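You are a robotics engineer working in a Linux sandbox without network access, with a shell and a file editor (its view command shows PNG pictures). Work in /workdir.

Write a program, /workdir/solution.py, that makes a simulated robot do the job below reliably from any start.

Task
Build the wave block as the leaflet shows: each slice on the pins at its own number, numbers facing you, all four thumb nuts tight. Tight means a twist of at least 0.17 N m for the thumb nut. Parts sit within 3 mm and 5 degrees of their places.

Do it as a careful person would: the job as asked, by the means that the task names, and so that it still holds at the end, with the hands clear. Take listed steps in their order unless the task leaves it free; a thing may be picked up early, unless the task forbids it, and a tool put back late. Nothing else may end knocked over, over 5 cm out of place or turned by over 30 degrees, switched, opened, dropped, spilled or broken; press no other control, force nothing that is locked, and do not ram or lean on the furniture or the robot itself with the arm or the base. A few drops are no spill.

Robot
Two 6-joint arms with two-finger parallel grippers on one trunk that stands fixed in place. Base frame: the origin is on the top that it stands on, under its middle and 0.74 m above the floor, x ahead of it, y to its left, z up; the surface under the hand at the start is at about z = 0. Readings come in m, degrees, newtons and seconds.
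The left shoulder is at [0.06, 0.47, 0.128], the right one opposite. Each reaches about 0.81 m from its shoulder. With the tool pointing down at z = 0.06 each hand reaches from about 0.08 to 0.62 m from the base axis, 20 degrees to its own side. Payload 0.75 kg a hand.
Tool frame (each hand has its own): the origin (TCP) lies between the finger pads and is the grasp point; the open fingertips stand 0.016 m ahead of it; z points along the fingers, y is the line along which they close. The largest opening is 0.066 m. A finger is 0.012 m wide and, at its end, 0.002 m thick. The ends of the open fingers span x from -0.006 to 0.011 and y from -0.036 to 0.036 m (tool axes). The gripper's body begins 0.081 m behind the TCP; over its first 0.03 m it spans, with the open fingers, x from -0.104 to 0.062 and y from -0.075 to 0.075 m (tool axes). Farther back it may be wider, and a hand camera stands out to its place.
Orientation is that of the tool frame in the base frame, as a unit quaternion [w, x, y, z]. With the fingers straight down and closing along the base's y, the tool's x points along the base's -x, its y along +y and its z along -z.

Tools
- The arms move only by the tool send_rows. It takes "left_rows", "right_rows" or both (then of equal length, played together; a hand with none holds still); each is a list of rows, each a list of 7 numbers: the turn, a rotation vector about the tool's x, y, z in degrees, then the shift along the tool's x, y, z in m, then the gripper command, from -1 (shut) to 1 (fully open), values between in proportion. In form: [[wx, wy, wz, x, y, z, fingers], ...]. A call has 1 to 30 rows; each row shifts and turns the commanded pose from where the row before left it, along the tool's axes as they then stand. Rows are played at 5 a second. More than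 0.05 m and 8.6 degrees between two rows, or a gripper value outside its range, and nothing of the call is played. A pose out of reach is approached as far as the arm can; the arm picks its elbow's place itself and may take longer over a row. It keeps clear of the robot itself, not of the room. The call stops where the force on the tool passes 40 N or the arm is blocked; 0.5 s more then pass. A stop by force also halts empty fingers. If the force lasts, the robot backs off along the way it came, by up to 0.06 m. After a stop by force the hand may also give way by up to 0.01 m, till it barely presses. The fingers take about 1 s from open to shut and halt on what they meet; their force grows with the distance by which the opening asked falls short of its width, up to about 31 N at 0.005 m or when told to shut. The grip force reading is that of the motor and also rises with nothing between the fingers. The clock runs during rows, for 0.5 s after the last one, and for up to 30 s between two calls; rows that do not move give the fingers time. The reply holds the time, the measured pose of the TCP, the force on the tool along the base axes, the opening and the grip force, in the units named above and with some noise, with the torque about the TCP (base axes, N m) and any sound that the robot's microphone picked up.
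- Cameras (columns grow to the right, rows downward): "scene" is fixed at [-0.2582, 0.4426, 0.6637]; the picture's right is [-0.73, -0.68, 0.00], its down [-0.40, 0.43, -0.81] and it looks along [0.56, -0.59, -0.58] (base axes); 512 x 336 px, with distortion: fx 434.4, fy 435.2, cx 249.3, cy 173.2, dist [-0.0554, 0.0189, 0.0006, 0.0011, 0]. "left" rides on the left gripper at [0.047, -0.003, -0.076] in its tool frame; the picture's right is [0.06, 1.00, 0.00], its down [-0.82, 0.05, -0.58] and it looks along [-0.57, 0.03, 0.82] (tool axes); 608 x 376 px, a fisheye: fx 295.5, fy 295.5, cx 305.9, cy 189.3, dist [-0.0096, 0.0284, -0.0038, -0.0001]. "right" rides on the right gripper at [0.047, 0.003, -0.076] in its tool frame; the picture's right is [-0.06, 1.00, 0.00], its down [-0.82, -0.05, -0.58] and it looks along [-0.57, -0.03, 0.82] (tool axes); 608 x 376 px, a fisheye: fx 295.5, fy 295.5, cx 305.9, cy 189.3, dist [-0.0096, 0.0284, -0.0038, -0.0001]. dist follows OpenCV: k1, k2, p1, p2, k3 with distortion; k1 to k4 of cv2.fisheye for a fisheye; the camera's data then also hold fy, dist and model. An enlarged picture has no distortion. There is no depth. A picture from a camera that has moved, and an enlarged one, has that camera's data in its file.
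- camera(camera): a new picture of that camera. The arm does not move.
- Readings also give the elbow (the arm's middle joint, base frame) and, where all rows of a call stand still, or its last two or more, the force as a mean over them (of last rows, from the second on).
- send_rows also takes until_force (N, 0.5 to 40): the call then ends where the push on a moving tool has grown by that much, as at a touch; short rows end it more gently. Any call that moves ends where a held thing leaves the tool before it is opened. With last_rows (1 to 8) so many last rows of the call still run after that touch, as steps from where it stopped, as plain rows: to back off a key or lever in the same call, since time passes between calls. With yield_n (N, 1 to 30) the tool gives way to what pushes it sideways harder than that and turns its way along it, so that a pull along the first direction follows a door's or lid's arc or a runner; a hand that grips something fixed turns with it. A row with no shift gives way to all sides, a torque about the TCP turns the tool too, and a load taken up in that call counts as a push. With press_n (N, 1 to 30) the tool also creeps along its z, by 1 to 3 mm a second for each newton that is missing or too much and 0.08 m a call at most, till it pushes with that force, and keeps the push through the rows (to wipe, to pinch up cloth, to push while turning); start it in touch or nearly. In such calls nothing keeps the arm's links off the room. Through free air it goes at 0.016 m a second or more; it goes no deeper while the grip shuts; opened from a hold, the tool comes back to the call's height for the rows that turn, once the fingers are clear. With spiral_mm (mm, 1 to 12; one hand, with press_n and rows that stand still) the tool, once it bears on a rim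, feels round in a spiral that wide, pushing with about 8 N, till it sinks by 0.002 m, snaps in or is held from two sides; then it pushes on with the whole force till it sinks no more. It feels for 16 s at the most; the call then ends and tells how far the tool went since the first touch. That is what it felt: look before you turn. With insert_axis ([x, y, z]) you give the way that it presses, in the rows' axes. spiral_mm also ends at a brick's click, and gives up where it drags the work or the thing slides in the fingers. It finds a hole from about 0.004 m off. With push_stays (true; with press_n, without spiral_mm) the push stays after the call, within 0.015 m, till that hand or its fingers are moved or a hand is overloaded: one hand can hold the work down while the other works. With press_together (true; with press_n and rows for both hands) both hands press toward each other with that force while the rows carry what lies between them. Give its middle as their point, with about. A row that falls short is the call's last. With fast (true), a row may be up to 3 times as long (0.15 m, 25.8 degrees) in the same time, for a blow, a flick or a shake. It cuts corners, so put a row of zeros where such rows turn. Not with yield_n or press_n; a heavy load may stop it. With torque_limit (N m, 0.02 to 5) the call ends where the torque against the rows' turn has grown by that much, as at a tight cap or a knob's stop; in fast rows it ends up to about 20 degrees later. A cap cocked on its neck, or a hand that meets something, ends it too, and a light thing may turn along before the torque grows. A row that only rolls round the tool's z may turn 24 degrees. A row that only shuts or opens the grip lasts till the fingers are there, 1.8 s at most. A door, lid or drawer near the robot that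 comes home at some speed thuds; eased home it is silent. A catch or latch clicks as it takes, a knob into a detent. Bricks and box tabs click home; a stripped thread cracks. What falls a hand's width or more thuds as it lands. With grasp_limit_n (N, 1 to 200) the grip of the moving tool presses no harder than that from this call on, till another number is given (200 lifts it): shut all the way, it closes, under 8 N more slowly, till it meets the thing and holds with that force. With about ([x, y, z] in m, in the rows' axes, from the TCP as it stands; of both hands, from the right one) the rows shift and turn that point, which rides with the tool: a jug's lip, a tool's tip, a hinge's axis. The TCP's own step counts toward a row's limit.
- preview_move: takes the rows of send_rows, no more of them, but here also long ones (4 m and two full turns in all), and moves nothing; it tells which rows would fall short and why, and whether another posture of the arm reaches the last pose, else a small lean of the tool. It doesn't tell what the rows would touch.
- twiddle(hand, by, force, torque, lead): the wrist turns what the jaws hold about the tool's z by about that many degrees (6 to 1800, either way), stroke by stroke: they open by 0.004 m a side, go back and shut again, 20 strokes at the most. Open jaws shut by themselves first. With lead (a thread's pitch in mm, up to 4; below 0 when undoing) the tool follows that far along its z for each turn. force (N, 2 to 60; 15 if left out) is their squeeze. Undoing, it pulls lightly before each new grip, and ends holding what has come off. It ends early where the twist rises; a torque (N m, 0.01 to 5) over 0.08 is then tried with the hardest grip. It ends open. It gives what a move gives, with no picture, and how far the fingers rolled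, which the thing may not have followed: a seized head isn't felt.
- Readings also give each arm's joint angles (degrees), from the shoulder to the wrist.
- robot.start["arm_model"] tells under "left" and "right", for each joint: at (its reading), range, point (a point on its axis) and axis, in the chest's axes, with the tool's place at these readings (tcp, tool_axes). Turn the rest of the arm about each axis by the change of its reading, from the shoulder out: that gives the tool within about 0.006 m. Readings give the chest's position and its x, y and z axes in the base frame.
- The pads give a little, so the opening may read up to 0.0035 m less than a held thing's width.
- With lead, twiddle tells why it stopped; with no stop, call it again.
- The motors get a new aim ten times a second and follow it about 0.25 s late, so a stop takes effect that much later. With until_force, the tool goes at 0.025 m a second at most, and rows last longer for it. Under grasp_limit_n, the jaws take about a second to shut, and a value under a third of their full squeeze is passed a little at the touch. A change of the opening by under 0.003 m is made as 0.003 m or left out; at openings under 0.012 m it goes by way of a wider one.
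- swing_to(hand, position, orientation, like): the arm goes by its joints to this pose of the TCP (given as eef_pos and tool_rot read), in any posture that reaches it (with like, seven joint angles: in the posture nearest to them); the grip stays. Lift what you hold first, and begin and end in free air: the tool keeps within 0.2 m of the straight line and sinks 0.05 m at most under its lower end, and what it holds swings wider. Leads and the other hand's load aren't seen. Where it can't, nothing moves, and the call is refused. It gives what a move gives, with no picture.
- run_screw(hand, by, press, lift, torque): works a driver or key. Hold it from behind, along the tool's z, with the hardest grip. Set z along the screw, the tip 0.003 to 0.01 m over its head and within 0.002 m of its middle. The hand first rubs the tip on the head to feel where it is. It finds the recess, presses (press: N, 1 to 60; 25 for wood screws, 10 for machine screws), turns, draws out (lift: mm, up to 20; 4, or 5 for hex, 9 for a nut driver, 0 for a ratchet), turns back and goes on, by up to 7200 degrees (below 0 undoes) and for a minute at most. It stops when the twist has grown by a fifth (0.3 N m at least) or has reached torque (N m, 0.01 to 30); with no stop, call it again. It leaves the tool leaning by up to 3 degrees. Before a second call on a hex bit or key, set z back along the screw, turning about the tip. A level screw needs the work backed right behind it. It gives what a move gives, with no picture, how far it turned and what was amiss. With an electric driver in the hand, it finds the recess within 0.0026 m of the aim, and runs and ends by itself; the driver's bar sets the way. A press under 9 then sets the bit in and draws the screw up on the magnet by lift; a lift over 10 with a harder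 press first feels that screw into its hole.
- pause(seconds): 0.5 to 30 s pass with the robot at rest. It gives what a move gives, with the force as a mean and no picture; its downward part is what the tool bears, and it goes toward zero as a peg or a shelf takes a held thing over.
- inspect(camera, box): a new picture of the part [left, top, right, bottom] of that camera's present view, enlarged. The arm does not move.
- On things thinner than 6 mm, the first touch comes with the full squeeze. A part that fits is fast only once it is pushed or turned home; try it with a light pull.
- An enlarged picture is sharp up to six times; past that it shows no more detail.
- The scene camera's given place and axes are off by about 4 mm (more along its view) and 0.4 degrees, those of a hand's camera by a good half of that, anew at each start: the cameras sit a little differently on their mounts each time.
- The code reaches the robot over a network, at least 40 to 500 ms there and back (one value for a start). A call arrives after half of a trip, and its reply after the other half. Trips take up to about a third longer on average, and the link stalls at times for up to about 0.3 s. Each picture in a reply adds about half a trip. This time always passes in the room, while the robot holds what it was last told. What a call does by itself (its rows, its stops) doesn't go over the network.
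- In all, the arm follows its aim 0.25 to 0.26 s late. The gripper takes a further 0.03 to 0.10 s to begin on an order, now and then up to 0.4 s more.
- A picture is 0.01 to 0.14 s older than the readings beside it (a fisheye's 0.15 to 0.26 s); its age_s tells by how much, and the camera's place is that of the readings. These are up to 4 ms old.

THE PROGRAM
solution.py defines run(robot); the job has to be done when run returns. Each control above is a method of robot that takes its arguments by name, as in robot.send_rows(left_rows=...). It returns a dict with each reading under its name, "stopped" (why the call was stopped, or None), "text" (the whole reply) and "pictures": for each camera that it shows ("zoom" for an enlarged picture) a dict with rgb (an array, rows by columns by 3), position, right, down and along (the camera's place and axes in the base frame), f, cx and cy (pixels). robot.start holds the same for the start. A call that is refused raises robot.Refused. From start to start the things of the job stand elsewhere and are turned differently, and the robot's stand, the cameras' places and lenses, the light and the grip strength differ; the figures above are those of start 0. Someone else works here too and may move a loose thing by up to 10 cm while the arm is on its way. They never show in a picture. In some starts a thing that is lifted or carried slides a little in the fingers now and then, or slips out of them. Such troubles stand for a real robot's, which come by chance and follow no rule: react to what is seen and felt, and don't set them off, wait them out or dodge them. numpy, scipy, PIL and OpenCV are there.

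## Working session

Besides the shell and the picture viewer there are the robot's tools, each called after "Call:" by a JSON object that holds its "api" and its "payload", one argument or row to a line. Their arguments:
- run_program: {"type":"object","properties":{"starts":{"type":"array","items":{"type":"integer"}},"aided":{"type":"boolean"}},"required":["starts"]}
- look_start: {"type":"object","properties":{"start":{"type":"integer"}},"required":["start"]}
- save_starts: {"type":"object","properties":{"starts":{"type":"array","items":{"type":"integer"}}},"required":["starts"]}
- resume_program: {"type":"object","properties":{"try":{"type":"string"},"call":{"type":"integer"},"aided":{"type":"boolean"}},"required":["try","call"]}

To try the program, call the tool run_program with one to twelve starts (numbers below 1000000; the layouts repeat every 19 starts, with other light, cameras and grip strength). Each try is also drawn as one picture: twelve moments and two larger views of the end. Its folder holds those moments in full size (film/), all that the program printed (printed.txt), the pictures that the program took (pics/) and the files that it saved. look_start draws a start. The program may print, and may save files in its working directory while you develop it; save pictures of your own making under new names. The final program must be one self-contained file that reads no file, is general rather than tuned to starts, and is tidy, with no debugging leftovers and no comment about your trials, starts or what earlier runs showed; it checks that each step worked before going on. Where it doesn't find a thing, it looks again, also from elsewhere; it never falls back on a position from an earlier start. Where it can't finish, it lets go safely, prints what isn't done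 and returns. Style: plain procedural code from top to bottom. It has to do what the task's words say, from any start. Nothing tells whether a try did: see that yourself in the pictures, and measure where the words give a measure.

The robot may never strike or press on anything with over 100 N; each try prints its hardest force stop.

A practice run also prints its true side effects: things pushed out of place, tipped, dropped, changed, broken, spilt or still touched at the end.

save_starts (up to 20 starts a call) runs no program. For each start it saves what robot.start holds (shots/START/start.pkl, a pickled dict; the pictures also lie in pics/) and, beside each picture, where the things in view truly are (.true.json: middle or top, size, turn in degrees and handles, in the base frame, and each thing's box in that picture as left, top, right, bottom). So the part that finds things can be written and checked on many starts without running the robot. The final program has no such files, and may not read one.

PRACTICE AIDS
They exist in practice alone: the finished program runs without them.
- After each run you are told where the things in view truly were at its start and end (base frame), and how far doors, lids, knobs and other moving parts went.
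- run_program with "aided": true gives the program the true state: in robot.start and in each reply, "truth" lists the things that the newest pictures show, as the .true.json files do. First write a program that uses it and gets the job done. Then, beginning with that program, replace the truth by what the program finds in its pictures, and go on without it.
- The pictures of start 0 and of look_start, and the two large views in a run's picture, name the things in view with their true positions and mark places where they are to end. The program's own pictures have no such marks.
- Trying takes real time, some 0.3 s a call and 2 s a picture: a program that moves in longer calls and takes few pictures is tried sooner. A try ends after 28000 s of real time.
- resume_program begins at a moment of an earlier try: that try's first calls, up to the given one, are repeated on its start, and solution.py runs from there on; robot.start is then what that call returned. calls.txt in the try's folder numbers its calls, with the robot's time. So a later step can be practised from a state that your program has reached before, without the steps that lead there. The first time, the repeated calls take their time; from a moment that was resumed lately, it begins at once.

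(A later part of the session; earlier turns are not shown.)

```bash
cd /workdir; cat src/40_arm.py src/45_room.py src/50_camera.py
```

```text
# ---------------------------------------------------------------- the arms

def pointing(yaw, lean=0.0, side=0.0):
    """Tool axes: straight down with the camera looking along yaw, then leant back and to the side."""
    return turn("z", yaw) @ turn("y", lean) @ turn("x", side) @ DOWN


def arm_points(arm, joints):
    """Elbow, wrist and the tool's pose for these joint angles."""
    rotation = turn("z", joints[0]) @ turn("y", joints[1])
    elbow = arm["shoulder"] + rotation @ UPPER_ARM
    rotation = rotation @ turn("y", joints[2])
    wrist = elbow + rotation[:, 2] * FOREARM
    rotation = rotation @ turn("z", joints[3]) @ turn("y", joints[4]) @ turn("z", joints[5])
    return elbow, wrist, frame(wrist + rotation[:, 2] * WRIST_TO_TCP, rotation)


def solve_joints(arm, pose):
    """Joint angles with the elbow up that put the tool there, or None beyond the arm's length."""
    x, y, z = pose[:3, 3] - pose[:3, 2] * WRIST_TO_TCP - arm["shoulder"]
    upper, crook = math.hypot(UPPER_ARM[0], UPPER_ARM[2]), math.atan2(UPPER_ARM[0], UPPER_ARM[2])
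    span = math.sqrt(x * x + y * y + z * z)
    if not 0.05 < span < upper + FOREARM:
        return None
    swing = math.degrees(math.atan2(y, x))
    rise = math.acos((upper ** 2 + span ** 2 - FOREARM ** 2) / (2 * upper * span))
    shoulder = math.degrees(math.atan2(math.hypot(x, y), z) - rise - crook)
    elbow = math.degrees(math.acos((span ** 2 - upper ** 2 - FOREARM ** 2) / (2 * upper * FOREARM)) + crook)
    rest = (turn("z", swing) @ turn("y", shoulder + elbow)).T @ pose[:3, :3]
    wrist = math.atan2(rest[1, 2], rest[0, 2]), math.acos(min(1.0, rest[2, 2])), math.atan2(rest[2, 1], -rest[2, 0])
    return np.array([swing, shoulder, elbow, *np.degrees(wrist)])


def tool_at(arm, joints):
    """Where the fingers truly are at these joint readings."""
    return arm_points(arm, joints + arm["offsets"])[2] @ arm["tweak"]


def joints_for(arm, pose, margin=0.0):
    """The joint readings at which the fingers truly are at this pose, or None out of reach."""
    joints = solve_joints(arm, pose @ inverse(arm["tweak"]))
    if joints is None:
        return None
    joints = joints - arm["offsets"]
    return joints if np.all(joints > JOINT_LOW + margin) and np.all(joints < JOINT_HIGH - margin) else None


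def take_readings(job, reply):
    for hand, arm in job["arms"].items():
        w, x, y, z = reply[hand + "_tool_rot"]
        arm["read"] = frame(reply[hand + "_eef_pos"], Rotation.from_quat([x, y, z, w]).as_matrix())
        arm["joints"] = solve_joints(arm, arm["read"])
        arm["pose"] = tool_at(arm, arm["joints"])
        arm["gap"] = reply[hand + "_finger_gap"]
        arm["force"] = np.array(reply.get(hand + "_mean force", reply[hand + "_wrist_force"]))
        arm["torque"] = np.array(reply[hand + "_torque"])
        if arm["held"]:
            arm["held"]["pose"] = arm["pose"] @ arm["hold"]


def new_arm(start, hand):
    chest = frame(start["chest position"], np.array(start["chest axes"]).T)
    return {"hand": hand, "shoulder": carry(chest, start["arm_model"][hand]["point"][1]),
            "offsets": np.zeros(6), "tweak": np.eye(4), "mount": np.eye(4), "bias": np.zeros(6),
            "heading": np.zeros(6), "aim known": True, "grip": 1.0, "held": None, "hold": None, "grasp": None, "sightings": []}


def aim_for(arm, joints):
    """The aim that brings the joints here: it leads them against their weight and the friction they meet."""
    elbow, wrist, tool = arm_points(arm, joints)
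    upper, fore, hand = np.diff([arm["shoulder"], elbow, wrist, tool[:3, 3]], axis=0) @ turn("z", joints[0])[:, 0]
    levers = np.array([0, upper + 0.7 * fore + 0.15 * hand, fore + 0.2 * hand, 0, 0, 0])
    lead = arm["heading"] * (JOINT_FRICTION + FRICTION_PER_LEVER * np.abs(levers)) - SAG_PER_LEVER * levers
    return arm_points(arm, joints + lead + arm["bias"])[2]


def rows_between(start, end, grip, count):
    step = step_of(inverse(start) @ end) / count
    return [[*map(float, np.degrees(step[3:])), *map(float, rotation_of(step[3:] * index).T @ step[:3]), float(grip)]
            for index in range(count)]


def aims_along(arm, path):
    aims = []
    for before, joints in zip([arm["joints"]] + path, path):
        arm["heading"] = np.clip((joints - before) / 0.1, -1, 1)
        aims.append(aim_for(arm, joints))
    return aims


def take_reply(job, reply, hands):
    """Keep a move's readings; after a stop the motors aim at the pose that was read. Returns why it stopped."""
    take_readings(job, reply)
    for hand in hands if reply["stopped"] else ():
        job["arms"][hand].update({"aim": job["arms"][hand]["read"], "aim known": True})
    return reply["stopped"]


def play(job, paths, still=0, free=True, **options):
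    """Lead each hand that has a path through its joint angles; returns why it stopped, or None."""
    arms = [job["arms"][hand] for hand in paths]
    rows = {arm["hand"]: [] for arm in arms}
    for aims in zip(*(aims_along(arm, paths[arm["hand"]]) for arm in arms)):
        sizes = [apart(arm["aim"], aim) for arm, aim in zip(arms, aims)]
        count = max(int(max(shift / ROW_SHIFT, angle / ROW_TURN)) + 1 for shift, angle in sizes)
        for arm, aim in zip(arms, aims):
            rows[arm["hand"]] += rows_between(arm["aim"], aim, arm["grip"], count)
            arm["aim"] = aim
    for arm in arms:
        rows[arm["hand"]] += [[0.0] * 6 + [float(arm["grip"])]] * still
    for first in range(0, len(rows[arms[0]["hand"]]), ROWS_PER_CALL):
        batch = {hand + "_rows": part[first:first + ROWS_PER_CALL] for hand, part in rows.items()}
        stop = take_reply(job, job["robot"].send_rows(**batch, **options), paths)
        if stop:
            return stop
    for arm in arms if free else ():
        if arm["aim known"]:
            miss = np.clip(paths[arm["hand"]][-1] - arm["joints"], -1.0, 1.0)
            arm["bias"] = np.clip(arm["bias"] + 0.5 * miss, -3.0, 3.0)
        else:
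            arm.update({"aim": aim_for(arm, arm["joints"]), "aim known": True})
    return None


def lose_aim(arm):
    """After a call that has led the hand by itself, its aim is only roughly known till its next free move."""
    arm.update({"heading": np.zeros(6), "aim known": False})
    arm["aim"] = aim_for(arm, arm["joints"])


def joint_line(arm, start, end, shift=0.04, angle=7.0):
    """Evenly spaced joint angles after start and up to end, about one row apart."""
    poses = [arm_points(arm, start + (end - start) * share)[2] for share in np.linspace(0, 1, 7)]
    sizes = np.array([apart(first, second) for first, second in zip(poses, poses[1:])])
    count = int(6 * (sizes / [shift, angle]).max()) + 1
    return [start + (end - start) * (index + 1) / count for index in range(count)]


def blend(start, end, share):
    step = step_of(inverse(start) @ end)
    return start @ pose_of(step * share)


def straight_line(arm, start, end, count, margin=0.0):
    """Joint angles along a straight way of the tool, or None if the arm can't follow it."""
    path = [joints_for(arm, blend(start, end, (index + 1) / count), margin) for index in range(count)]
    if any(joints is None for joints in path):
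        return None
    first = joints_for(arm, start, -4.0)
    return None if first is None or np.abs(np.diff([first] + path, axis=0)).max() > 60 else path


def glide(job, goals, pace=0.012, **options):
    """Move the hands straight to their goals, by about pace (m) a row; returns why they stopped, or None."""
    arms = [job["arms"][hand] for hand in goals]
    sizes = [apart(arm["pose"], goals[arm["hand"]]) for arm in arms]
    count = max(int(max(shift / pace, angle / 5.0)) + 1 for shift, angle in sizes)
    paths = {arm["hand"]: straight_line(arm, arm["pose"], goals[arm["hand"]], count, -3.0) for arm in arms}
    if any(path is None for path in paths.values()):
        return "out of reach"
    return play(job, paths, **options)


def settle(job, goals, shift=0.0006, angle=0.4, tries=4):
    """Nudge the hands till the readings put them at their goals; returns whether they are."""
    for attempt in range(tries + 1):
        sizes = [apart(job["arms"][hand]["pose"], goal) for hand, goal in goals.items()]
        note('   settle', attempt, *[(job["arms"][hand]["pose"][:3,3]-goal[:3,3])*1000 for hand, goal in goals.items()], sizes[0][1])
        if all(size[0] < shift and size[1] < angle for size in sizes):
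            return True
        if attempt == tries or glide(job, goals, still=1):
            return False


def grip_for(gap):
    return float(np.clip(2 * gap / FULL_GAP - 1, -1, 1))


def set_gap(job, hands, gap):
    """Open or shut the fingers where they are; a gap of 0 grips with the whole force."""
    for hand in hands:
        job["arms"][hand]["grip"] = grip_for(gap)
    take_reply(job, job["robot"].send_rows(**{hand + "_rows": [[0.0] * 6 + [grip_for(gap)]] for hand in hands}), hands)


# ---------------------------------------------------------------- keeping clear of things

def skin_of(solids, spacing):
    """Points about spacing apart on the solids' surfaces, their corners and edges included."""
    corners, edges, faces = [solid["corners"] for solid in solids], [], []
    for body in corners:
        for a, b, c in body[ConvexHull(body).simplices]:
            count = int(2 * np.linalg.norm([b - a, c - a, c - b], axis=1).max() / spacing) + 1
            u, v = np.array([(u, v) for u in range(count + 1) for v in range(count + 1 - u)]).T
            points = a + (u[:, None] * (b - a) + v[:, None] * (c - a)) / count
            edges.append(points[(u == 0) | (v == 0) | (u + v == count)])
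            faces.append(points)
    points = np.vstack(corners + edges + faces)
    return np.vstack(corners + [points[np.unique(np.round(points / spacing), axis=0, return_index=True)[1]]])


def hand_skin(job, gap):
    fingers = job["finger skin"] + [0, gap / 2, 0]
    return np.vstack([fingers, fingers * [1, -1, 1], job["palm skin"]])


def load_skin(job, arm):
    """The hand with what it holds, in the tool's frame."""
    skin = hand_skin(job, arm["gap"] if arm["held"] else max(arm["gap"], (arm["grip"] + 1) * FULL_GAP / 2))
    return np.vstack([skin, carry(arm["hold"], arm["held"]["shape"]["skin"])]) if arm["held"] else skin


def room_bodies(arms):
    """The wall behind the table with the trunk, and the arms' bases."""
    posts = [(0, 0, 0.064, 0.8)]
    for arm in arms.values():
        posts += [(*arm["shoulder"][:2], 0.111, 0.02), (*arm["shoulder"][:2], 0.074, 0.17)]
    solids = [solid_of(np.vstack([circle(x, y, z, radius, 16)[1::2] for z in (0, top)])) for x, y, radius, top in posts]
    return [([box(WORK_AREA[1], 1.5, -1, 1, 0, 1), solids[0]], np.eye(4)), (solids[1:], np.eye(4))]


def resting(job):
    """All things that aren't in a hand."""
    held = [arm["held"] for arm in job["arms"].values()]
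    return [part for part in job["parts"] + job["fixtures"] if not any(part is one for one in held)]


def bodies_of(parts, but=None):
    return [(part["shape"]["solids"], part["pose"]) for part in parts if part is not but]


def distances(points, bodies, enough=0.02):
    """How far each point is at least from the bodies, up to enough; below 0 inside them."""
    layout, points = points.shape[:-1], points.reshape(-1, 3)
    room = np.full(len(points), enough)
    low, high = points.min(0) - enough, points.max(0) + enough
    for solids, pose in bodies:
        for solid in solids:
            corners = carry(pose, solid["corners"])
            first, last = corners.min(0), corners.max(0)
            if np.any(first > high) or np.any(last < low):
                continue
            near = np.nonzero(points[:, 2] < last[2] + enough)[0]
            for axis in (0, 1):
                along = points[near, axis]
                near = near[(along > first[axis] - enough) & (along < last[axis] + enough)]
            beyond = carry(inverse(pose), points[near]) @ solid["planes"][:, :3].T + solid["planes"][:, 3]
            room[near] = np.minimum(room[near], beyond.max(1))
    return room.reshape(layout)


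def carried(poses, skin):
    poses = np.array(poses)
    return skin @ poses[:, :3, :3].transpose(0, 2, 1) + poses[:, None, :3, 3]


def clearances(job, poses, skin, bodies):
    """The room that is left around the skin at each pose, and the height of its lowest point."""
    points = carried(poses, skin)
    clutter = sample(job["clutter"], (points[..., 1::-1] - (WORK_AREA[2], WORK_AREA[0])) / CLUTTER_CELL, True)
    room = np.minimum(distances(points, bodies + job["room"]), np.where(clutter > 0, points[..., 2] - clutter, 1.0))
    return room.min(1), points[..., 2].min(1)


def way_up(arm, pose, height):
    """Joint angles that take the tool up to a height, drawn in only where the reach ends; or None."""
    inward = unit((arm["shoulder"] - pose[:3, 3]) * [1, 1, 0])
    path = [joints_for(arm, pose, -5.0)]
    while path[-1] is not None and pose[2, 3] < height - 1e-6:
        pose = raised(pose, min(0.008 + 0.006 * len(path), 0.03, height - pose[2, 3]))
        for _ in range(10):
            joints = joints_for(arm, pose, -2.0)
            if joints is not None:
                break
            pose = frame(0.005 * inward) @ pose
        path.append(joints)
    return None if path[-1] is None else path


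def path_room(job, arm, path, skin, bodies):
    """Clearance and lowest height at the joint angles of a path and half way between them."""
    steps = path + [(first + second) / 2 for first, second in zip(path, path[1:])]
    return clearances(job, [tool_at(arm, joints) for joints in steps], skin, bodies)


def home_of(arm):
    return frame(arm["shoulder"] * [1, 1, 0] + HOME, DOWN)


def find_route(job, arm, goal):
    """A clear way to the goal in three legs of joint angles: up, across and down; or None."""
    skin, bodies = load_skin(job, arm), bodies_of(resting(job))
    lowest = min(arm["pose"][2, 3], goal[2, 3])
    for detour in ([], [joints_for(arm, home_of(arm))]):
        for height in np.arange(lowest, 0.36, 0.02):
            up, down = way_up(arm, arm["pose"], height), way_up(arm, goal, height)
            if up is None or down is None:
                continue
            ends, _ = clearances(job, [tool_at(arm, up[-1]), tool_at(arm, down[-1])], skin, bodies)
            if ends.min() < TRAVEL_ROOM:
                continue
            across = [up[-1]]
            for joints in detour + [down[-1]]:
                across += joint_line(arm, across[-1], joints)
            room, low = path_room(job, arm, across, skin, bodies)
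            if min(room.min(), low.min()) < TRAVEL_ROOM:
                continue
            legs = [path_room(job, arm, leg, skin, bodies)[0] for leg in (up, down)]
            if all(room.min() > min(room[0], 0.004) - 0.0025 for room in legs):
                return up[1:], across[1:], down[-2::-1]
    return None


def travel(job, hand, goal, careful=False):
    """Take the hand to a pose over whatever is in the way; returns why it didn't get there, or None."""
    arm = job["arms"][hand]
    route = find_route(job, arm, goal)
    if route is None:
        note('no route', hand, arm['pose'][:3,3], goal[:3,3])
        return "no clear way"
    up, across, down = route
    path = up + up[-1:] + across
    if careful and down:
        stop = play(job, {hand: path}, still=1)
        if stop or not settle(job, {hand: tool_at(arm, path[-1])}, 0.002, 1.0) and is_astray(arm, path[-1]):
            return stop or "fell short"
        path = down
    elif down:
        path += across[-1:] + down
    return play(job, {hand: path}, still=1) or ("fell short" if is_astray(arm, path[-1]) else None)


def is_astray(arm, joints):
    shift, angle = apart(arm["pose"], tool_at(arm, joints))
    return shift > 0.02 or angle > 6


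def rise(job, hand, by):
    """Lift the hand straight up; returns why it stopped, or None."""
    arm = job["arms"][hand]
    path = way_up(arm, arm["pose"], arm["pose"][2, 3] + by)
    return play(job, {hand: path[1:]}) if path else "out of reach"


def make_way_for(job, hand):
    """Send the other hand home, out of this one's way."""
    for arm in job["arms"].values():
        if arm["hand"] != hand and apart(arm["pose"], home_of(arm))[0] > 0.05:
            travel(job, arm["hand"], home_of(arm))

# ---------------------------------------------------------------- the hands' cameras

def paint(view, solids, pose, mask, value, grow):
    for solid in solids:
        corners = solid["corners"]
        chords = corners[:, None, None] + (corners[:, None] - corners[:, None, None]) * np.linspace(0, 0.5, 3)[:, None]
        points = carry(inverse(view["pose"]) @ pose, chords.reshape(-1, 3))
        points = points[unit(points)[:, 2] > 0.2]
        if len(points) < 3:
            continue
        hull = cv2.convexHull(np.round(lens_pixels(view["lens"], points)).astype(np.int32))
        cv2.fillConvexPoly(mask, hull, value)
        if grow:
            cv2.polylines(mask, [hull], True, value, 2 * grow + 1)


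def picture_pose(picture):
    axes = np.array([picture["right"], picture["down"], picture["along"]]).T
    return frame(picture["position"], Rotation.from_matrix(axes).as_matrix())


def place_view(arm, view):
    """Set the view's pose in the room from the readings at which it was taken."""
    view["tool"] = tool_at(arm, view["joints"])
    view["pose"] = view["tool"] @ arm["mount"] @ view["in_tool"]


def hand_view(arm, picture):
    view = make_view(picture, picture_pose(picture))
    in_tool = frame(arm["camera"][:3, 3], arm["read"][:3, :3].T @ view["pose"][:3, :3])
    view.update(hand=arm["hand"], gap=arm["gap"], joints=arm["joints"], in_tool=in_tool)
    place_view(arm, view)
    return view


def mask_fingers(view):
    paint(view, finger_solids(view["gap"]), view["tool"], view["clear"], 0, round(view["lens"]["f"] / 200))
    return view


def mount_camera(arm, picture):
    """Find how the camera sits on the hand from the fingers in its picture."""
    arm["lens"] = make_view(picture, np.eye(4))["lens"]
    arm["camera"] = inverse(arm["read"]) @ picture_pose(picture)
    arm["mount"] = np.eye(4)
    view = hand_view(arm, picture)
    fit = fit_pose([view], finger_shape(arm["gap"]), view["tool"], spread(1.7, 0.25), reaches=(12, 8, 5, 3, 2, 1.5))
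    arm["mount"] = inverse(fit["pose"]) @ view["tool"]
    return fit["support"]


def look(job, hand):
    picture = job["robot"].camera(camera=hand)["pictures"][hand]
    return mask_fingers(hand_view(job["arms"][hand], picture))


def camera_at(arm, tool):
    """A view without a picture, to tell what the camera would see with the tool at this pose."""
    return {"lens": arm["lens"], "pose": tool @ arm["mount"] @ arm["camera"]}


def look_closely(job, hand, points, border=12):
    """An enlarged picture of these points, or None if they are out of view."""
    arm = job["arms"][hand]
    pixels = pixels_of(camera_at(arm, arm["pose"]), np.asarray(points))
    middle, half = (pixels.max(0) + pixels.min(0)) / 2, np.maximum(np.ptp(pixels, axis=0) / 2 + border, 36)
    size = np.array(PICTURE_SIZE)
    low, high = np.clip(middle - half, 0, size), np.clip(middle + half, 0, size)
    if np.any(high - low < 30):
        return None
    picture = job["robot"].inspect(camera=hand, box=[int(value) for value in (*low, *high)])["pictures"]["zoom"]
    return mask_fingers(hand_view(arm, picture))


def viewpoint(target, yaw, lean, distance, ahead=13.0):
    """The tool pose from which the target is seen this many degrees ahead of the fingers' direction."""
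    axes = pointing(yaw, lean)
    sight = axes @ turn("y", -ahead)[:, 2]
    return frame(np.asarray(target) - distance * sight - axes @ CAMERA_PLACE, axes)


# ---------------------------------------------------------------- the plate, and the arms' errors

def level_grid(x0, x1, y0, y1, z, cell):
    xs, ys = np.meshgrid(np.arange(x0, x1, cell), np.arange(y0, y1, cell), indexing="ij")
    return np.stack([xs, ys, np.full_like(xs, z)], -1)


def plate_guesses(view):
    """Poses at which two rows of dark dots in the view match the plate's pins."""
    cell = 0.002
    grid = level_grid(0.0, 0.6, -0.6, 0.4, PLATE_HEIGHT + PIN_HEIGHT / 2, cell)
    grey = view["image"].mean(2)
    around = cv2.morphologyEx(grey, cv2.MORPH_CLOSE, cv2.getStructuringElement(cv2.MORPH_ELLIPSE, (15, 15)))
    dark = np.clip(1 - grey / (around + 10) - 0.3, 0, None) * view["clear"]
    dark = cv2.GaussianBlur(sample(dark.astype(np.float32), pixels_of(view, grid)), (0, 0), 1.2)
    pins = np.array([(pin_x(n), y, 0) for n in range(1, 13) for y in (-ROW_HALF_SPACING, ROW_HALF_SPACING)])
    guesses = []
    for yaw in np.arange(-120, -59, 2.0):
        for scale in (0.95, 1.0, 1.05):
            pattern = np.zeros((141, 141), np.float32)
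            for shift, value in ((0, 1.0), (-0.5, -0.5), (0.5, -0.5)):
                cells = carry(upright(0, 0, 0, yaw), pins + [shift * PIN_PITCH, 0, 0])[:, :2] * scale / cell + 70
                np.add.at(pattern, tuple(np.round(cells).astype(int).T), value)
            score = cv2.filter2D(dark, -1, pattern, borderType=cv2.BORDER_CONSTANT)
            best = np.unravel_index(np.argmax(score), score.shape)
            guesses.append((score[best], upright(*grid[best][:2], 0, yaw)))
    best = max(guesses, key=lambda guess: guess[0])[1]
    return [best @ frame((shift * PIN_PITCH, 0, 0)) for shift in (0, -1, 1, -2, 2)]


def sight_plate(job, view):
    """Fit the plate in a view and keep the fit for the calibration; returns whether it was seen."""
    arm, shape = job["arms"][view["hand"]], job["shapes"]["plate"]
    fits = []
    if len(arm["sightings"]) >= 2:
        fits.append(fit_pose([view], shape, job["plate"], spread(6, 1.5), reaches=(7, 5, 3, 2, 1.5)))
    if len(arm["sightings"]) < 4 and not (fits and fits[0]["support"] > 0.6):
        fits += [fit_pose([view], shape, guess, spread(10, 4), reaches=(6, 5, 4, 3, 2, 1.5))
                 for guess in plate_guesses(view)]
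    fit = max(fits, key=lambda fit: fit["support"])
    if fit["support"] < 0.55 or fit["count"] < 150:
        return False
    doubt = np.linalg.inv(0.2 * fit["weight"] + np.eye(6)) + np.diag(spread(0.4, 0.1) ** 2)
    arm["sightings"].append({"joints": view["joints"], "plate": inverse(view["tool"]) @ fit["pose"],
                             "scale": np.linalg.inv(np.linalg.cholesky(doubt))})
    if job["plate"] is None:
        job["plate"] = upright(*fit["pose"][:2, 3], 0, yaw_of(fit["pose"]))
    calibrate(job)
    return True


def calibrate(job):
    """Find the joints' offsets and the plate's place that agree best with all sightings."""
    arms = list(job["arms"].values())
    doubts = np.concatenate([[0.8, 1.5, 1.5, 3.0, 3.0, 3.0], spread(1.0, 0.25)])

    def misfits(values):
        job["plate"] = upright(values[-3] / 1000, values[-2] / 1000, 0, values[-1])
        errors = [values[:-3]]
        for arm, own in zip(arms, values[:-3].reshape(-1, 12) * doubts):
            arm["offsets"], arm["tweak"] = own[:6], pose_of(own[6:])
            errors += [seen["scale"] @ step_of(inverse(tool_at(arm, seen["joints"]) @ seen["plate"]) @ job["plate"])
                       for seen in arm["sightings"]]
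        return np.concatenate(errors)

    start = [np.concatenate([arm["offsets"], step_of(arm["tweak"])]) / doubts for arm in arms]
    start = np.concatenate(start + [job["plate"][:2, 3] * 1000, [yaw_of(job["plate"])]])
    misfits(least_squares(misfits, start, loss="soft_l1", f_scale=2.0, ftol=1e-4, max_nfev=12).x)
    for arm in arms:
        arm["pose"] = tool_at(arm, arm["joints"])
```

```bash
cd /workdir; cat src/60_find.py src/70_plan.py
```

```text
# ---------------------------------------------------------------- finding the parts

def tones_of(colours):
    """Red against blue, green against both, and brightness, all as logarithms."""
    red, green, blue = np.moveaxis(np.log(colours + 4), -1, 0)
    return np.stack([red - blue, green - (red + blue) / 2, green], -1)


def learn_table_tone(job, hand):
    """The commonest colour that this hand's camera has seen around the plate is the table's."""
    grid = level_grid(0.08, 0.5, -0.5, 0.3, 0, 0.004)
    grid = grid[~np.all(np.abs(carry(inverse(job["plate"]), grid)[..., :2]) < (0.2, 0.08), axis=-1)]
    tones = []
    for view in job["views"]:
        if view["hand"] == hand:
            pixels = pixels_of(view, grid)
            tones.append(tones_of(sample(view["image"], pixels)[sample(view["clear"], pixels, True) > 0]))
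    tones = np.vstack(tones)
    tone = np.median(tones, axis=0)
    for width in (0.15, 0.08, 0.05):
        tone = np.median(tones[np.abs(tones[:, 0] - tone[0]) < width], axis=0)
    job["arms"][hand]["table tone"] = tone.astype(np.float32)


def colour_maps(job, view):
    """For each pixel, how surely it shows the bare table, something red and something of brass."""
    if "colours" not in view:
        warmth, green, light = np.moveaxis(tones_of(view["image"]) - job["arms"][view["hand"]]["table tone"], -1, 0)
        smooth = cv2.GaussianBlur(warmth, (0, 0), 1.0)
        table = np.clip(np.minimum((0.06 - smooth) / 0.03, (smooth + 0.12) / 0.05), 0, 1)
        table *= np.clip((light + 0.65) / 0.2, 0, 1) * (np.abs(green) < 0.1)
        table = cv2.morphologyEx(table, cv2.MORPH_OPEN, np.ones((3, 3), np.uint8))
        warm = np.clip((warmth - 0.6) / 0.3, 0, 1)
        maps = np.dstack([table, warm * (green < -0.1), warm * (green > 0.05), np.ones_like(table)])
        view["colours"] = np.round(maps * view["clear"][..., None] * 255).astype(np.uint8)
    return view["colours"]


def gather(job, views, grid):
    """For each point: how surely it is free, how red and how brassy it looks, and how often it was seen."""
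    free, sums = np.zeros(grid.shape[:-1], np.float32), np.zeros(grid.shape[:-1] + (4,), np.float32)
    for view in views:
        seen = sample(colour_maps(job, view), pixels_of(view, grid)) / np.float32(255)
        free = np.maximum(free, seen[..., 0])
        sums += seen
    shares = sums[..., :3] / np.maximum(sums[..., 3:], 1)
    return 0.7 * free + 0.3 * np.minimum(2 * shares[..., 0], 1), shares[..., 1], shares[..., 2], sums[..., 3]


def block_pattern(half_x, half_y, yaw, rim_weight=0.8):
    """Weights that average a block's footprint and take off the average of a rim around it."""
    reach = int((math.hypot(half_x, half_y) + 0.012) / MAP_CELL)
    cells = (np.indices((2 * reach + 1,) * 2).transpose(1, 2, 0) - reach) * MAP_CELL
    local = np.abs(cells @ turn("z", yaw)[:2, :2])
    beyond = np.maximum(local[..., 0] - half_x, local[..., 1] - half_y)
    inside, rim = np.clip(0.3 - beyond / MAP_CELL, 0, 1), (beyond > 0.002) & (beyond < 0.009)
    return (inside / inside.sum() - rim_weight * rim / rim.sum()).astype(np.float32)


def likely_places(grid, layers, yaws, least, most=30):
    """The best places of a stack of blocks; a layer is (map, weight, half_x, half_y, shift along y)."""
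    scores = []
    for yaw in yaws:
        score = 0
        for occupied, weight, half_x, half_y, shift in layers:
            match = cv2.filter2D(occupied, -1, block_pattern(half_x, half_y, yaw), borderType=cv2.BORDER_REPLICATE)
            score = score + weight * np.roll(match, np.round(turn("z", yaw)[:2, 1] * -shift / MAP_CELL).astype(int), (0, 1))
        scores.append(score)
    best, which = np.max(scores, axis=0), np.argmax(scores, axis=0)
    peaks = np.argwhere((best >= cv2.dilate(best, np.ones((7, 7), np.uint8))) & (best > least))
    places = [(best[x, y], upright(*grid[x, y, :2], 0, yaws[which[x, y]])) for x, y in peaks]
    return sorted(places, key=lambda place: -place[0])[:most]


def best_views(views, shape, pose, blockers, count):
    """The views that show most of a thing at this pose, and largest."""
    points = carry(pose, shape["points"][::4])
    rated = []
    for view in views:
        eye = view["pose"][:3, 3]
        seen = sample(view["clear"], pixels_of(view, points), True) > 0
        if seen.mean() > 0.3:
            share = np.mean(seen & ~hidden(points, eye, blockers))
            sight = eye - pose[:3, 3]
            rated.append((share ** 2 * view["lens"]["f"] * sight[2] / (sight @ sight), share, view))
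    return [view for _, share, view in sorted(rated, key=lambda rate: -rate[0])[:count] if share > 0.3]


def fit_in_views(views, shape, guess, blockers, sigma):
    """One pose for all good views, then each view's own; returns the pose, its support and the own fits."""
    views = best_views(views, shape, guess, blockers, 4)
    if not views:
        return guess, 0.0, []
    pose = fit_pose(views, shape, guess, sigma, blockers, (6, 4, 3, 2))["pose"]
    fits = [(view, fit_pose([view], shape, pose, spread(1.2, 0.5), blockers, (2.5, 1.5))) for view in views]
    supports = sorted(fit["support"] * min(1.0, fit["count"] / 25) for _, fit in fits)
    return pose, float(np.mean(supports[-2:])), [(view, fit["pose"]) for view, fit in fits]


def number_pattern(number):
    """The print on a slice's top, in cells of 1 mm over x and y, without the outermost millimetre."""
    canvas = np.zeros((176, 72), np.float32)
    text = str(number)
    size = 1.0 if len(text) == 1 else 0.76
    for index, figure in enumerate(text):
        middle = (9 + 7.4 * (index - (len(text) - 1) / 2), 9)
        strokes = [np.round((np.array(stroke) * size + middle) * 4 - 0.5).astype(np.int32) for stroke in FIGURES[figure]]
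        cv2.polylines(canvas, strokes, False, 1.0, round(8 * size))
    pattern = cv2.GaussianBlur(cv2.resize(canvas, (18, 44), interpolation=cv2.INTER_AREA), (0, 0), 0.6).T[1:-1, 1:-1]
    return pattern if number % 3 == 2 else -pattern


def number_scores(job, view, pose, blockers):
    """How well the top of a slice at this pose matches each number, as it stands and turned round."""
    scores = np.zeros((12, 2))
    grid = level_grid(-0.0075, 0.008, -0.0205, 0.021, 0, 0.001)
    for number in range(1, 13):
        grid[..., 2] = np.interp(grid[..., 0], (-SLICE_HALF_THICKNESS, SLICE_HALF_THICKNESS), WAVE[number - 1:number + 1])
        pattern = number_pattern(number)
        for flip in (0, 1):
            points = carry(pose @ upright(0, 0, 0, 180 * flip), grid)
            pixels = pixels_of(view, points)
            seen = sample(view["clear"], pixels, True) > 0
            if seen[:, :18].mean() < 0.7 or hidden(points[8, 4:14:3], view["pose"][:3, 3], blockers).any():
                continue
            tones = tones_of(sample(view["image"], pixels)[seen]) - job["arms"][view["hand"]]["table tone"]
            match = np.corrcoef(tones[:, 2] + 1e-6 * pattern[seen], pattern[seen])[0, 1]
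            scores[number - 1, flip] = match - 2 * max(abs(np.median(tones[:, 0]) - SLICE_WARMTH[number % 3]) - 0.06, 0)
    return scores


def new_part(job, kind, pose, number=None):
    return {"kind": kind, "number": number, "shape": job["shapes"][number or kind], "pose": pose,
            "place": None, "doubtful": False}


def name_of(part):
    return f"slice {part['number']}" if part["number"] else f"a {part['kind']}"


def overlap(first, second, depth):
    """Whether two parts would run into each other by more than this depth."""
    for one, other in ((first, second), (second, first)):
        corners = np.vstack([solid["corners"] for solid in one["shape"]["solids"]])
        inner = corners.mean(0) + np.linspace(0, 0.9, 10)[:, None, None] * (corners - corners.mean(0))
        points = carry(inverse(other["pose"]) @ one["pose"], inner.reshape(-1, 3))
        for solid in other["shape"]["solids"]:
            if np.any((points @ solid["planes"][:, :3].T + solid["planes"][:, 3]).max(1) < -depth):
                return True
    return False


def candidates_in(job, views, area):
    """Kinds and rough poses of what may lie in an area (x0, x1, y0, y1), the likeliest first."""
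    grid = level_grid(*area, 0, MAP_CELL).astype(np.float32)
    free, red, brass, seen = gather(job, views, grid + np.float32([0, 0, 0.009]))
    low, high = (1 - free) * (seen > 0.5), 1 - gather(job, views, grid + np.float32([0, 0, 0.04]))[0]
    yaws = np.arange(0, 180, 7.5)
    stacks = {
        "slice": ([(low, 0.5, SLICE_HALF_THICKNESS, SLICE_HALF_FOOT, 0),
                   (high, 0.5, SLICE_HALF_THICKNESS, SLICE_HALF_BODY, 0)], yaws),
        "spacer": ([(low * (1 - red), 1.0, SPACER_HALF_WIDTH, SPACER_HALF_LENGTH, 0),
                    (high, -0.4, SLICE_HALF_THICKNESS, SLICE_HALF_BODY, 0)], yaws),
        "bar": ([(red, 1.0, BAR_HALF_WIDTH, BAR_HALF_LENGTH, 0)], np.arange(0, 180, 2.0)),
        "nut": ([(brass, 1.0, 0.85 * NUT_RADIUS, 0.85 * NUT_RADIUS, 0)], [0.0]),
    }
    found = [(score, kind, pose) for kind, (layers, turns) in stacks.items()
             for score, pose in likely_places(grid, layers, turns, 0.3, 2 * KIT[kind] + 8)]
    return sorted(found, key=lambda candidate: -candidate[0])


def examine(job, views, kind, guess, others):
    """A part of this kind fitted near the guess, with the support that the views give it."""
    part, blockers = new_part(job, kind, guess), bodies_of(others)
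    part["pose"], support, fits = fit_in_views(views, part["shape"], guess, blockers, spread((4, 6, 0.8), (0.2, 0.2, 5)))
    if kind == "slice" and support > 0.4:
        scores = np.sort([number_scores(job, view, pose, blockers) for view, pose in fits], axis=0)
        scores = 0.8 * scores[-1] + 0.2 * scores[-2:].mean(0)
        index, flip = np.unravel_index(np.argmax(scores), scores.shape)
        part = new_part(job, kind, part["pose"] @ upright(0, 0, 0, 180 * flip), int(index) + 1)
        support = min(support, scores.max())
    return dict(part, support=support)


def lacking(parts, kind):
    return KIT[kind] - sum(part["kind"] == kind for part in parts)


def search(job, views, area, known):
    """The parts that these views show in an area, besides the known ones."""
    found, candidates = [], candidates_in(job, views, area)
    jogs = [upright(x, y, 0, yaw) for x, y, yaw in ((0, 0, 0), (0.005, 0, 0), (-0.005, 0, 0), (0, 0.008, 0),
                                                    (0, -0.008, 0), (0, 0, 12), (0, 0, -12))]
    for tries, least in ((jogs[:1], 0.72), (jogs, 0.6)):
        for _, kind, guess in candidates:
            others = known + found + job["fixtures"]
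            if not lacking(others, kind) or any(overlap(new_part(job, kind, guess), other, 0.005) for other in others):
                continue
            part = max((examine(job, views, kind, guess @ jog, others) for jog in tries), key=lambda part: part["support"])
            taken = part["number"] and any(other["number"] == part["number"] for other in others)
            if part["support"] > least and not taken and not any(overlap(part, other, 0.002) for other in others):
                found.append(part)
    return found


def find_leaflet(job, views):
    """The leaflet behind the plate as a fixture, or None."""
    grid = level_grid(0.3, 0.8, -0.6, 0.3, 0.002, MAP_CELL).astype(np.float32)
    occupied = cv2.morphologyEx(1 - gather(job, views, grid)[0], cv2.MORPH_CLOSE, np.ones((3, 3), np.uint8))
    layers = [(occupied, 0.5, LEAFLET_HALF_WIDTH, depth, depth) for depth in (0.02, 0.05)]
    shape, best = job["shapes"]["leaflet"], (0.35, None)
    for _, guess in likely_places(grid, layers, np.arange(-120, -59, 2.0), 0.3, 1):
        fit = fit_pose(views, shape, guess, spread((8, 8, 0.5), (1, 0.2, 2)), (), (8, 6, 4, 3))
        note('  leaflet', guess[:2,3], fit['pose'][:2,3], yaw_of(fit['pose']), fit['support'])
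        if fit["support"] > best[0]:
            best = fit["support"], new_part(job, "leaflet", upright(*fit["pose"][:2, 3], 0, yaw_of(fit["pose"])))
    return best[1]


def map_clutter(job, views):
    """Heights of whatever else stands on the table, as far as the views tell them."""
    grid = level_grid(*WORK_AREA, 0, CLUTTER_CELL).astype(np.float32)
    views = [dict(view, colours=colour_maps(job, view).copy()) for view in views]
    for view in views:
        for solids, pose in bodies_of(resting(job)) + job["room"][1:]:
            paint(view, solids[:4], pose, view["colours"], (0, 0, 0, 0), 3)
    free, _, _, seen = gather(job, views, grid + np.float32([0, 0, 0.012]))
    standing = cv2.morphologyEx(np.uint8((free < 0.3) & (seen > 0.5)), cv2.MORPH_OPEN, np.ones((3, 3), np.uint8)) > 0
    job["standing"] = standing * np.float32(0.025)
    for height in np.arange(0.025, 0.16, 0.015):
        standing &= gather(job, views, grid + np.float32([0, 0, height]))[0] < 0.5
        job["standing"][standing] = height + 0.015
    # What no view sees past, at any height, all the way to the map's side, is the floor beside the table.
    _, patches = cv2.connectedComponents(np.uint8(job["standing"] > 0))
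    for patch in set(patches[:, [0, -1]].ravel()) - {0}:
        if standing[patches == patch].mean() > 0.8:
            job["standing"][(patches == patch) & (grid[..., 0] < 0.62)] = 0
    clear_clutter(job, [])


def clear_clutter(job, views):
    """Strike from the clutter what is a known thing after all, and where these views show the bare table."""
    grid = level_grid(*WORK_AREA, 0.008, CLUTTER_CELL).astype(np.float32)
    cells = np.nonzero(job["standing"])
    if len(cells[0]):
        known = distances(grid[cells], bodies_of(resting(job)) + job["room"], 0.03) < 0.022
        job["standing"][cells] *= ~known & (gather(job, views, grid[cells])[0] < 0.5)
    job["standing"] *= cv2.morphologyEx(np.uint8(job["standing"] > 0), cv2.MORPH_OPEN, np.ones((3, 3), np.uint8))
    job["clutter"] = cv2.dilate(job["standing"], cv2.getStructuringElement(cv2.MORPH_ELLIPSE, (5, 5)))


# ---------------------------------------------------------------- choosing grasps

def new_grasp(point, yaw, lean, width, cost, seats):
    """The pads meet the part at this point of its frame; seats tells if it can be put in place like that."""
    axes = pointing(yaw, lean)
    return {"pose": frame(np.array(point) - axes @ PAD, axes), "width": width, "lean": lean, "cost": cost, "seats": seats}


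def low_grip(lean):
    """The height at which the pads take a spacer or a bar, so that the fingertips stay off what it lies on."""
    return 0.0105 + 0.00005 * abs(lean)


def grasps_of(part):
    grasps, leans = [], (0, -12, 12, -25, 25, -40, 40, -52, 52)
    if part["kind"] == "slice":
        low = WAVE[part["number"] - 1:part["number"] + 1].min()
        for lean in leans:
            for height in (0.032, 0.044):
                cost = abs(lean + 12) / 25 + (height - 0.032) * 30
                grasps += [new_grasp((0, 0, height), yaw, lean, 2 * SLICE_HALF_BODY, cost, yaw == 180 and -25 <= lean <= 0)
                           for yaw in (0, 180)]
            grasps += [new_grasp((0, 0, low - 0.016), yaw, lean, 2 * SLICE_HALF_THICKNESS, 1 + abs(lean) / 25, False)
                       for yaw in (90, 270)]
    elif part["kind"] == "spacer":
        grasps = [new_grasp((0, side * y, low_grip(lean)), 180 - side * 90, lean, 2 * SPACER_HALF_WIDTH,
                            abs(lean) / 25 + abs(y - 0.01) * 30, True)
                  for side in (-1, 1) for lean in (*leans, -32, 32) for y in (0, -0.03, 0.024, 0.033)]
    elif part["kind"] == "bar":
        grasps = [new_grasp((0, y, low_grip(lean)), yaw, lean, 2 * BAR_HALF_WIDTH, abs(lean) / 25 + abs(y) * 60, False)
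                  for yaw in (90, 270) for lean in leans for y in (0, -0.02, 0.02)]
    else:
        for yaw in range(0, 360, 30):
            grasps.append(new_grasp(pointing(yaw) @ PAD * [1, 1, 0] + [0, 0, 0.012], yaw, 0, 2 * NUT_RADIUS, 0.0, True))
            grasps += [new_grasp((0, 0, 0.012), yaw, lean, 2 * NUT_RADIUS, abs(lean) / 25, False) for lean in leans[3:7]]
    return grasps


def opening_for(grasp, slack):
    return min(grasp["width"] + 2 * slack, FULL_GAP)


def rate_grasps(job, arm, part, pose, grasps, slack, bodies, least=0.0025):
    """The cost of each grasp on the part at this pose, with the fingers open by slack; inf where it won't do."""
    costs, own = np.full(len(grasps), np.inf), [(part["shape"]["solids"], pose)]
    tools = [pose @ grasp["pose"] for grasp in grasps]
    for index, (grasp, tool) in enumerate(zip(grasps, tools)):
        joints = joints_for(arm, tool, 3.0)
        if joints is not None and joints_for(arm, raised(tool, 0.045)) is not None and tool[2, 2] < -0.5:
            spare = np.minimum(joints - JOINT_LOW, JOINT_HIGH - joints).min()
            costs[index] = grasp["cost"] + max(0.0, 1 - spare / 20) + abs(joints[5]) / 300 + abs(joints[3]) / 90
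    for gap in {opening_for(grasp, slack) for grasp in grasps}:
        chosen = [index for index in np.nonzero(costs < np.inf)[0] if opening_for(grasps[index], slack) == gap]
        if chosen:
            poses, skin = [tools[index] for index in chosen], hand_skin(job, gap)
            room, low = clearances(job, poses, skin, bodies)
            fits = (room > least) & (low > 0.0015) & (distances(carried(poses, skin), own).min(1) > 0.6 * slack)
            fits &= distances(carried(poses, job["palm skin"]), job["room"][:1], 0.03).min(1) > TRAVEL_ROOM + 0.008
            costs[chosen] += np.where(fits, 5 * np.clip(1 - room / 0.012, 0, 1) ** 2, np.inf)
    return costs


def free_spots(job, part, bodies):
    """Upright poses on the bare table for setting the part down, with a cost for each place."""
    grid = level_grid(0.12, 0.5, -0.46, 0.3, 0, 0.02).reshape(-1, 3)
    yaws = {"nut": [0], "bar": [0, -20, 20], "spacer": range(0, 180, 15), "slice": range(0, 360, 30)}[part["kind"]]
    reach = np.max([np.linalg.norm((grid - arm["shoulder"])[:, :2], axis=1) for arm in job["arms"].values()], axis=0)
    outline = part["shape"]["skin"][part["shape"]["skin"][:, 2] < 0.008]
    grid_room = distances(grid + [0, 0, 0.005], bodies + job["room"], 0.06)
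    spots = []
    for yaw in yaws:
        poses = [upright(x, y, 0, yaw) for x, y, _ in grid[grid_room > 0.02]]
        room = clearances(job, poses, outline + [0, 0, 0.002], bodies)[0]
        costs = np.maximum(reach - 0.5, 0)[grid_room > 0.02] * 12 + (0.06 - grid_room[grid_room > 0.02]) * 40
        spots += [(cost, pose) for cost, pose, free in zip(costs, poses, room) if free > 0.012]
    return sorted(spots, key=lambda spot: spot[0])


def poses_between(start, end, pace):
    shift, angle = apart(start, end)
    count = int(max(shift / pace, angle / 3.0)) + 1
    return [blend(start, end, (index + 1) / count) for index in range(count)]


def beside_seat(job, goal):
    """The pose of a bar over its studs, a little off the slices."""
    outward = np.sign(carry(inverse(job["plate"]), goal[:3, 3])[1]) * job["plate"][:3, 1]
    return frame(0.006 * outward) @ raised(goal, STUD_HEIGHT - FOOT_HEIGHT + 0.014)


def bar_way(job, part, start, end, bodies):
    """A bar's poses up, across and down to the end, just high enough to clear everything; or None."""
    for height in np.arange(end[2, 3], 0.25, 0.01):
        first, last = raised(start, height - start[2, 3]), raised(end, height - end[2, 3])
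        across = poses_between(first, last, 0.02)
        if clearances(job, [first] + across, part["shape"]["skin"], bodies)[0].min() > TRAVEL_ROOM:
            return poses_between(start, first, 0.015) + [first] + across + [last] * 2 + poses_between(last, end, 0.012)
    return None


def left_end_first(pose):
    return pose if pose[1, 1] > 0 else pose @ upright(0, 0, 0, 180)


def rate_pair(job, part, pose, goal, slack, bodies):
    """The cost of taking a bar from this pose to its goal by both ends, and each hand's grasp for it."""
    pose, total, chosen, way = left_end_first(pose), 0.0, {}, None
    for hand, side in zip(HANDS, (1, -1)):
        arm = job["arms"][hand]
        grasps = [new_grasp((0, side * (STUD_X + 0.002), low_grip(lean)), 180 + side * 90, lean, 2 * BAR_HALF_WIDTH,
                            abs(lean + 5) / 25, True) for lean in (12, 0, -12, -25, -40)]
        costs = rate_grasps(job, arm, part, pose, grasps, slack, bodies)
        if costs.min() < np.inf:
            costs += rate_grasps(job, arm, part, goal, grasps, SEAT_SLACK, bodies)
            way = way or bar_way(job, part, pose, beside_seat(job, goal), bodies)
        for index in np.nonzero(costs < np.inf)[0]:
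            tools = [step @ grasps[index]["pose"] for step in way or ()]
            if (not way or any(joints_for(arm, tool, 2.0) is None for tool in tools)
                    or clearances(job, tools, hand_skin(job, 2 * BAR_HALF_WIDTH), bodies)[0].min() < 0.003):
                costs[index] = np.inf
        total, chosen[hand] = total + costs.min(), grasps[costs.argmin()]
        if total == np.inf:
            break
    return total, chosen


def plan_move(job, part, goals, slack):
    """How to get the part to one of its goals: the hands' grasps, and the goal or a spot on the way; or None."""
    arms, grasps, bodies = job["arms"], grasps_of(part), bodies_of(resting(job), part)
    picks = {hand: rate_grasps(job, arm, part, part["pose"], grasps, slack, bodies) for hand, arm in arms.items()}
    seats = {hand: np.full((len(goals), len(grasps)), np.inf) for hand in arms}
    seating, plans = [index for index, grasp in enumerate(grasps) if grasp["seats"]], []
    for hand, arm in arms.items():
        for row, goal in zip(seats[hand], goals):
            row[seating] = rate_grasps(job, arm, part, goal, [grasps[index] for index in seating], SEAT_SLACK, bodies)
        total = picks[hand] + seats[hand]
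        row, index = np.unravel_index(total.argmin(), total.shape)
        plans.append((total[row, index], {"grasps": {hand: grasps[index]}, "goal": goals[row], "way": "seat"}))
    seats = {hand: costs.min(0) for hand, costs in seats.items()}
    if part["kind"] == "nut":
        seats = {hand: np.where([grasp["seats"] for grasp in grasps], costs.min(), np.inf) for hand, costs in seats.items()}
    least = min(costs.min() for costs in seats.values())
    if part["kind"] == "bar":
        part["pose"], least = left_end_first(part["pose"]), 2.0
        cost, pair = rate_pair(job, part, part["pose"], goals[0], slack, bodies)
        plans.append((cost, {"grasps": pair, "goal": goals[0], "way": "seat"}))
    if min(costs.min() for costs in picks.values()) + least + REGRASP_COST < min(plan[0] for plan in plans):
        plans += plans_by_table(job, part, goals[0], grasps, bodies, picks, seats)
    cost, plan = min(plans, key=lambda plan: plan[0])
    note('plan', name_of(part), part['pose'][:2,3], 'last' if plan['way']=='seat' else plan['goal'][:2,3], 'cost', float(cost), [(h, g['lean'], round(g['width']*1000)) for h,g in plan['grasps'].items()])
    return dict(plan, slack=slack) if cost < np.inf else None


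def cheapest_grasp(job, part, spot, grasps, bodies, costs):
    """The best of the grasps that have a finite cost for a hand so far, when used at the spot too."""
    best = np.inf, None
    for hand, own in costs.items():
        chosen = [index for index in np.argsort(own)[:14] if own[index] < np.inf]
        if chosen:
            total = own[chosen] + rate_grasps(job, job["arms"][hand], part, spot, [grasps[index] for index in chosen],
                                              PICK_SLACK, bodies, 0.005)
            if total.min() < best[0]:
                best = total.min(), {hand: grasps[chosen[total.argmin()]]}
    return best


def plans_by_table(job, part, goal, grasps, bodies, picks, seats):
    """Ways that set the part down first: where it can be taken for seating, or at least taken anew."""
    plans, complete = [], 0
    for spot_cost, spot in free_spots(job, part, bodies)[:500]:
        if complete >= 25:
            break
        if apart(spot, part["pose"])[0] < 0.015 and apart(spot, part["pose"])[1] < 20:
            continue
        if part["kind"] == "bar":
            second = rate_pair(job, part, spot, goal, PICK_SLACK, bodies)[0]
        else:
            second = cheapest_grasp(job, part, spot, grasps, bodies, seats)[0]
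        if second == np.inf and len(plans) >= 25:
            continue
        first, chosen = cheapest_grasp(job, part, spot, grasps, bodies, picks)
        if first < np.inf:
            complete += second < np.inf
            plans.append((REGRASP_COST + spot_cost + first + min(second, 50.0),
                          {"grasps": chosen, "goal": spot, "way": "table"}))
    return plans


def plan_slide(job, part, slack):
    """A grasp anywhere on a bar that lies too close to things, and a freer pose to slide it to; or None."""
    bodies, pose = bodies_of(resting(job), part), part["pose"]
    grasps = [new_grasp((0, y, low_grip(lean)), yaw, lean, 2 * BAR_HALF_WIDTH, abs(lean) / 25 + abs(y) * 5, False)
              for yaw in (90, 270) for lean in (0, -12, 12, -25, 25) for y in np.linspace(-0.156, 0.156, 13)]
    picks = {hand: rate_grasps(job, arm, part, pose, grasps, slack, bodies) for hand, arm in job["arms"].items()}
    outline = part["shape"]["skin"][part["shape"]["skin"][:, 2] > 0.008]
    plans = [(np.inf, None)]
    for across in (-0.03, -0.015, 0.015, 0.03):
        for along in (0.0, -0.04, 0.04):
            way = poses_between(pose, pose @ frame((across, along, 0)), 0.005)
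            room = clearances(job, [pose] + way, outline, bodies)[0]
            if room.min() > min(room[0], 0.004) - 0.001 and room[-1] > room[0] + 0.004:
                cost, chosen = cheapest_grasp(job, part, way[-1], grasps, bodies, picks)
                plans.append((cost + 300 * (0.02 - room[-1]) + 10 * abs(along),
                              {"grasps": chosen, "goal": way[-1], "way": "slide", "slack": slack}))
    cost, plan = min(plans, key=lambda plan: plan[0])
    note('slide', cost, plan and [(plan['goal']-pose)[:2,3], [(h, g['lean'], g['pose'][1,3]) for h,g in plan['grasps'].items()]])
    return plan if cost < np.inf else None


def seat_of(kind, index):
    """Where a part belongs, in the plate's frame; index counts the places of its kind."""
    if kind == "slice":
        return frame((pin_x(index + 1), 0, PLATE_HEIGHT))
    if kind == "spacer":
        return frame(((-STUD_X, STUD_X)[index], 0, PLATE_HEIGHT))
    if kind == "bar":
        return upright(0, (-ROW_HALF_SPACING, ROW_HALF_SPACING)[index], PLATE_HEIGHT + FOOT_HEIGHT, 90)
    x, y = ((-1, -1), (1, 1), (-1, 1), (1, -1))[index]
    return frame((x * STUD_X, y * ROW_HALF_SPACING, PLATE_HEIGHT + 2 * FOOT_HEIGHT))


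def goals_of(job, part, seat):
    """The poses in the room at which the part sits on its seat."""
    yaws = {"spacer": [0, 180], "nut": range(0, 360, 30)}.get(part["kind"], [0])
    return [job["plate"] @ seat @ upright(0, 0, 0, yaw) for yaw in yaws]
```

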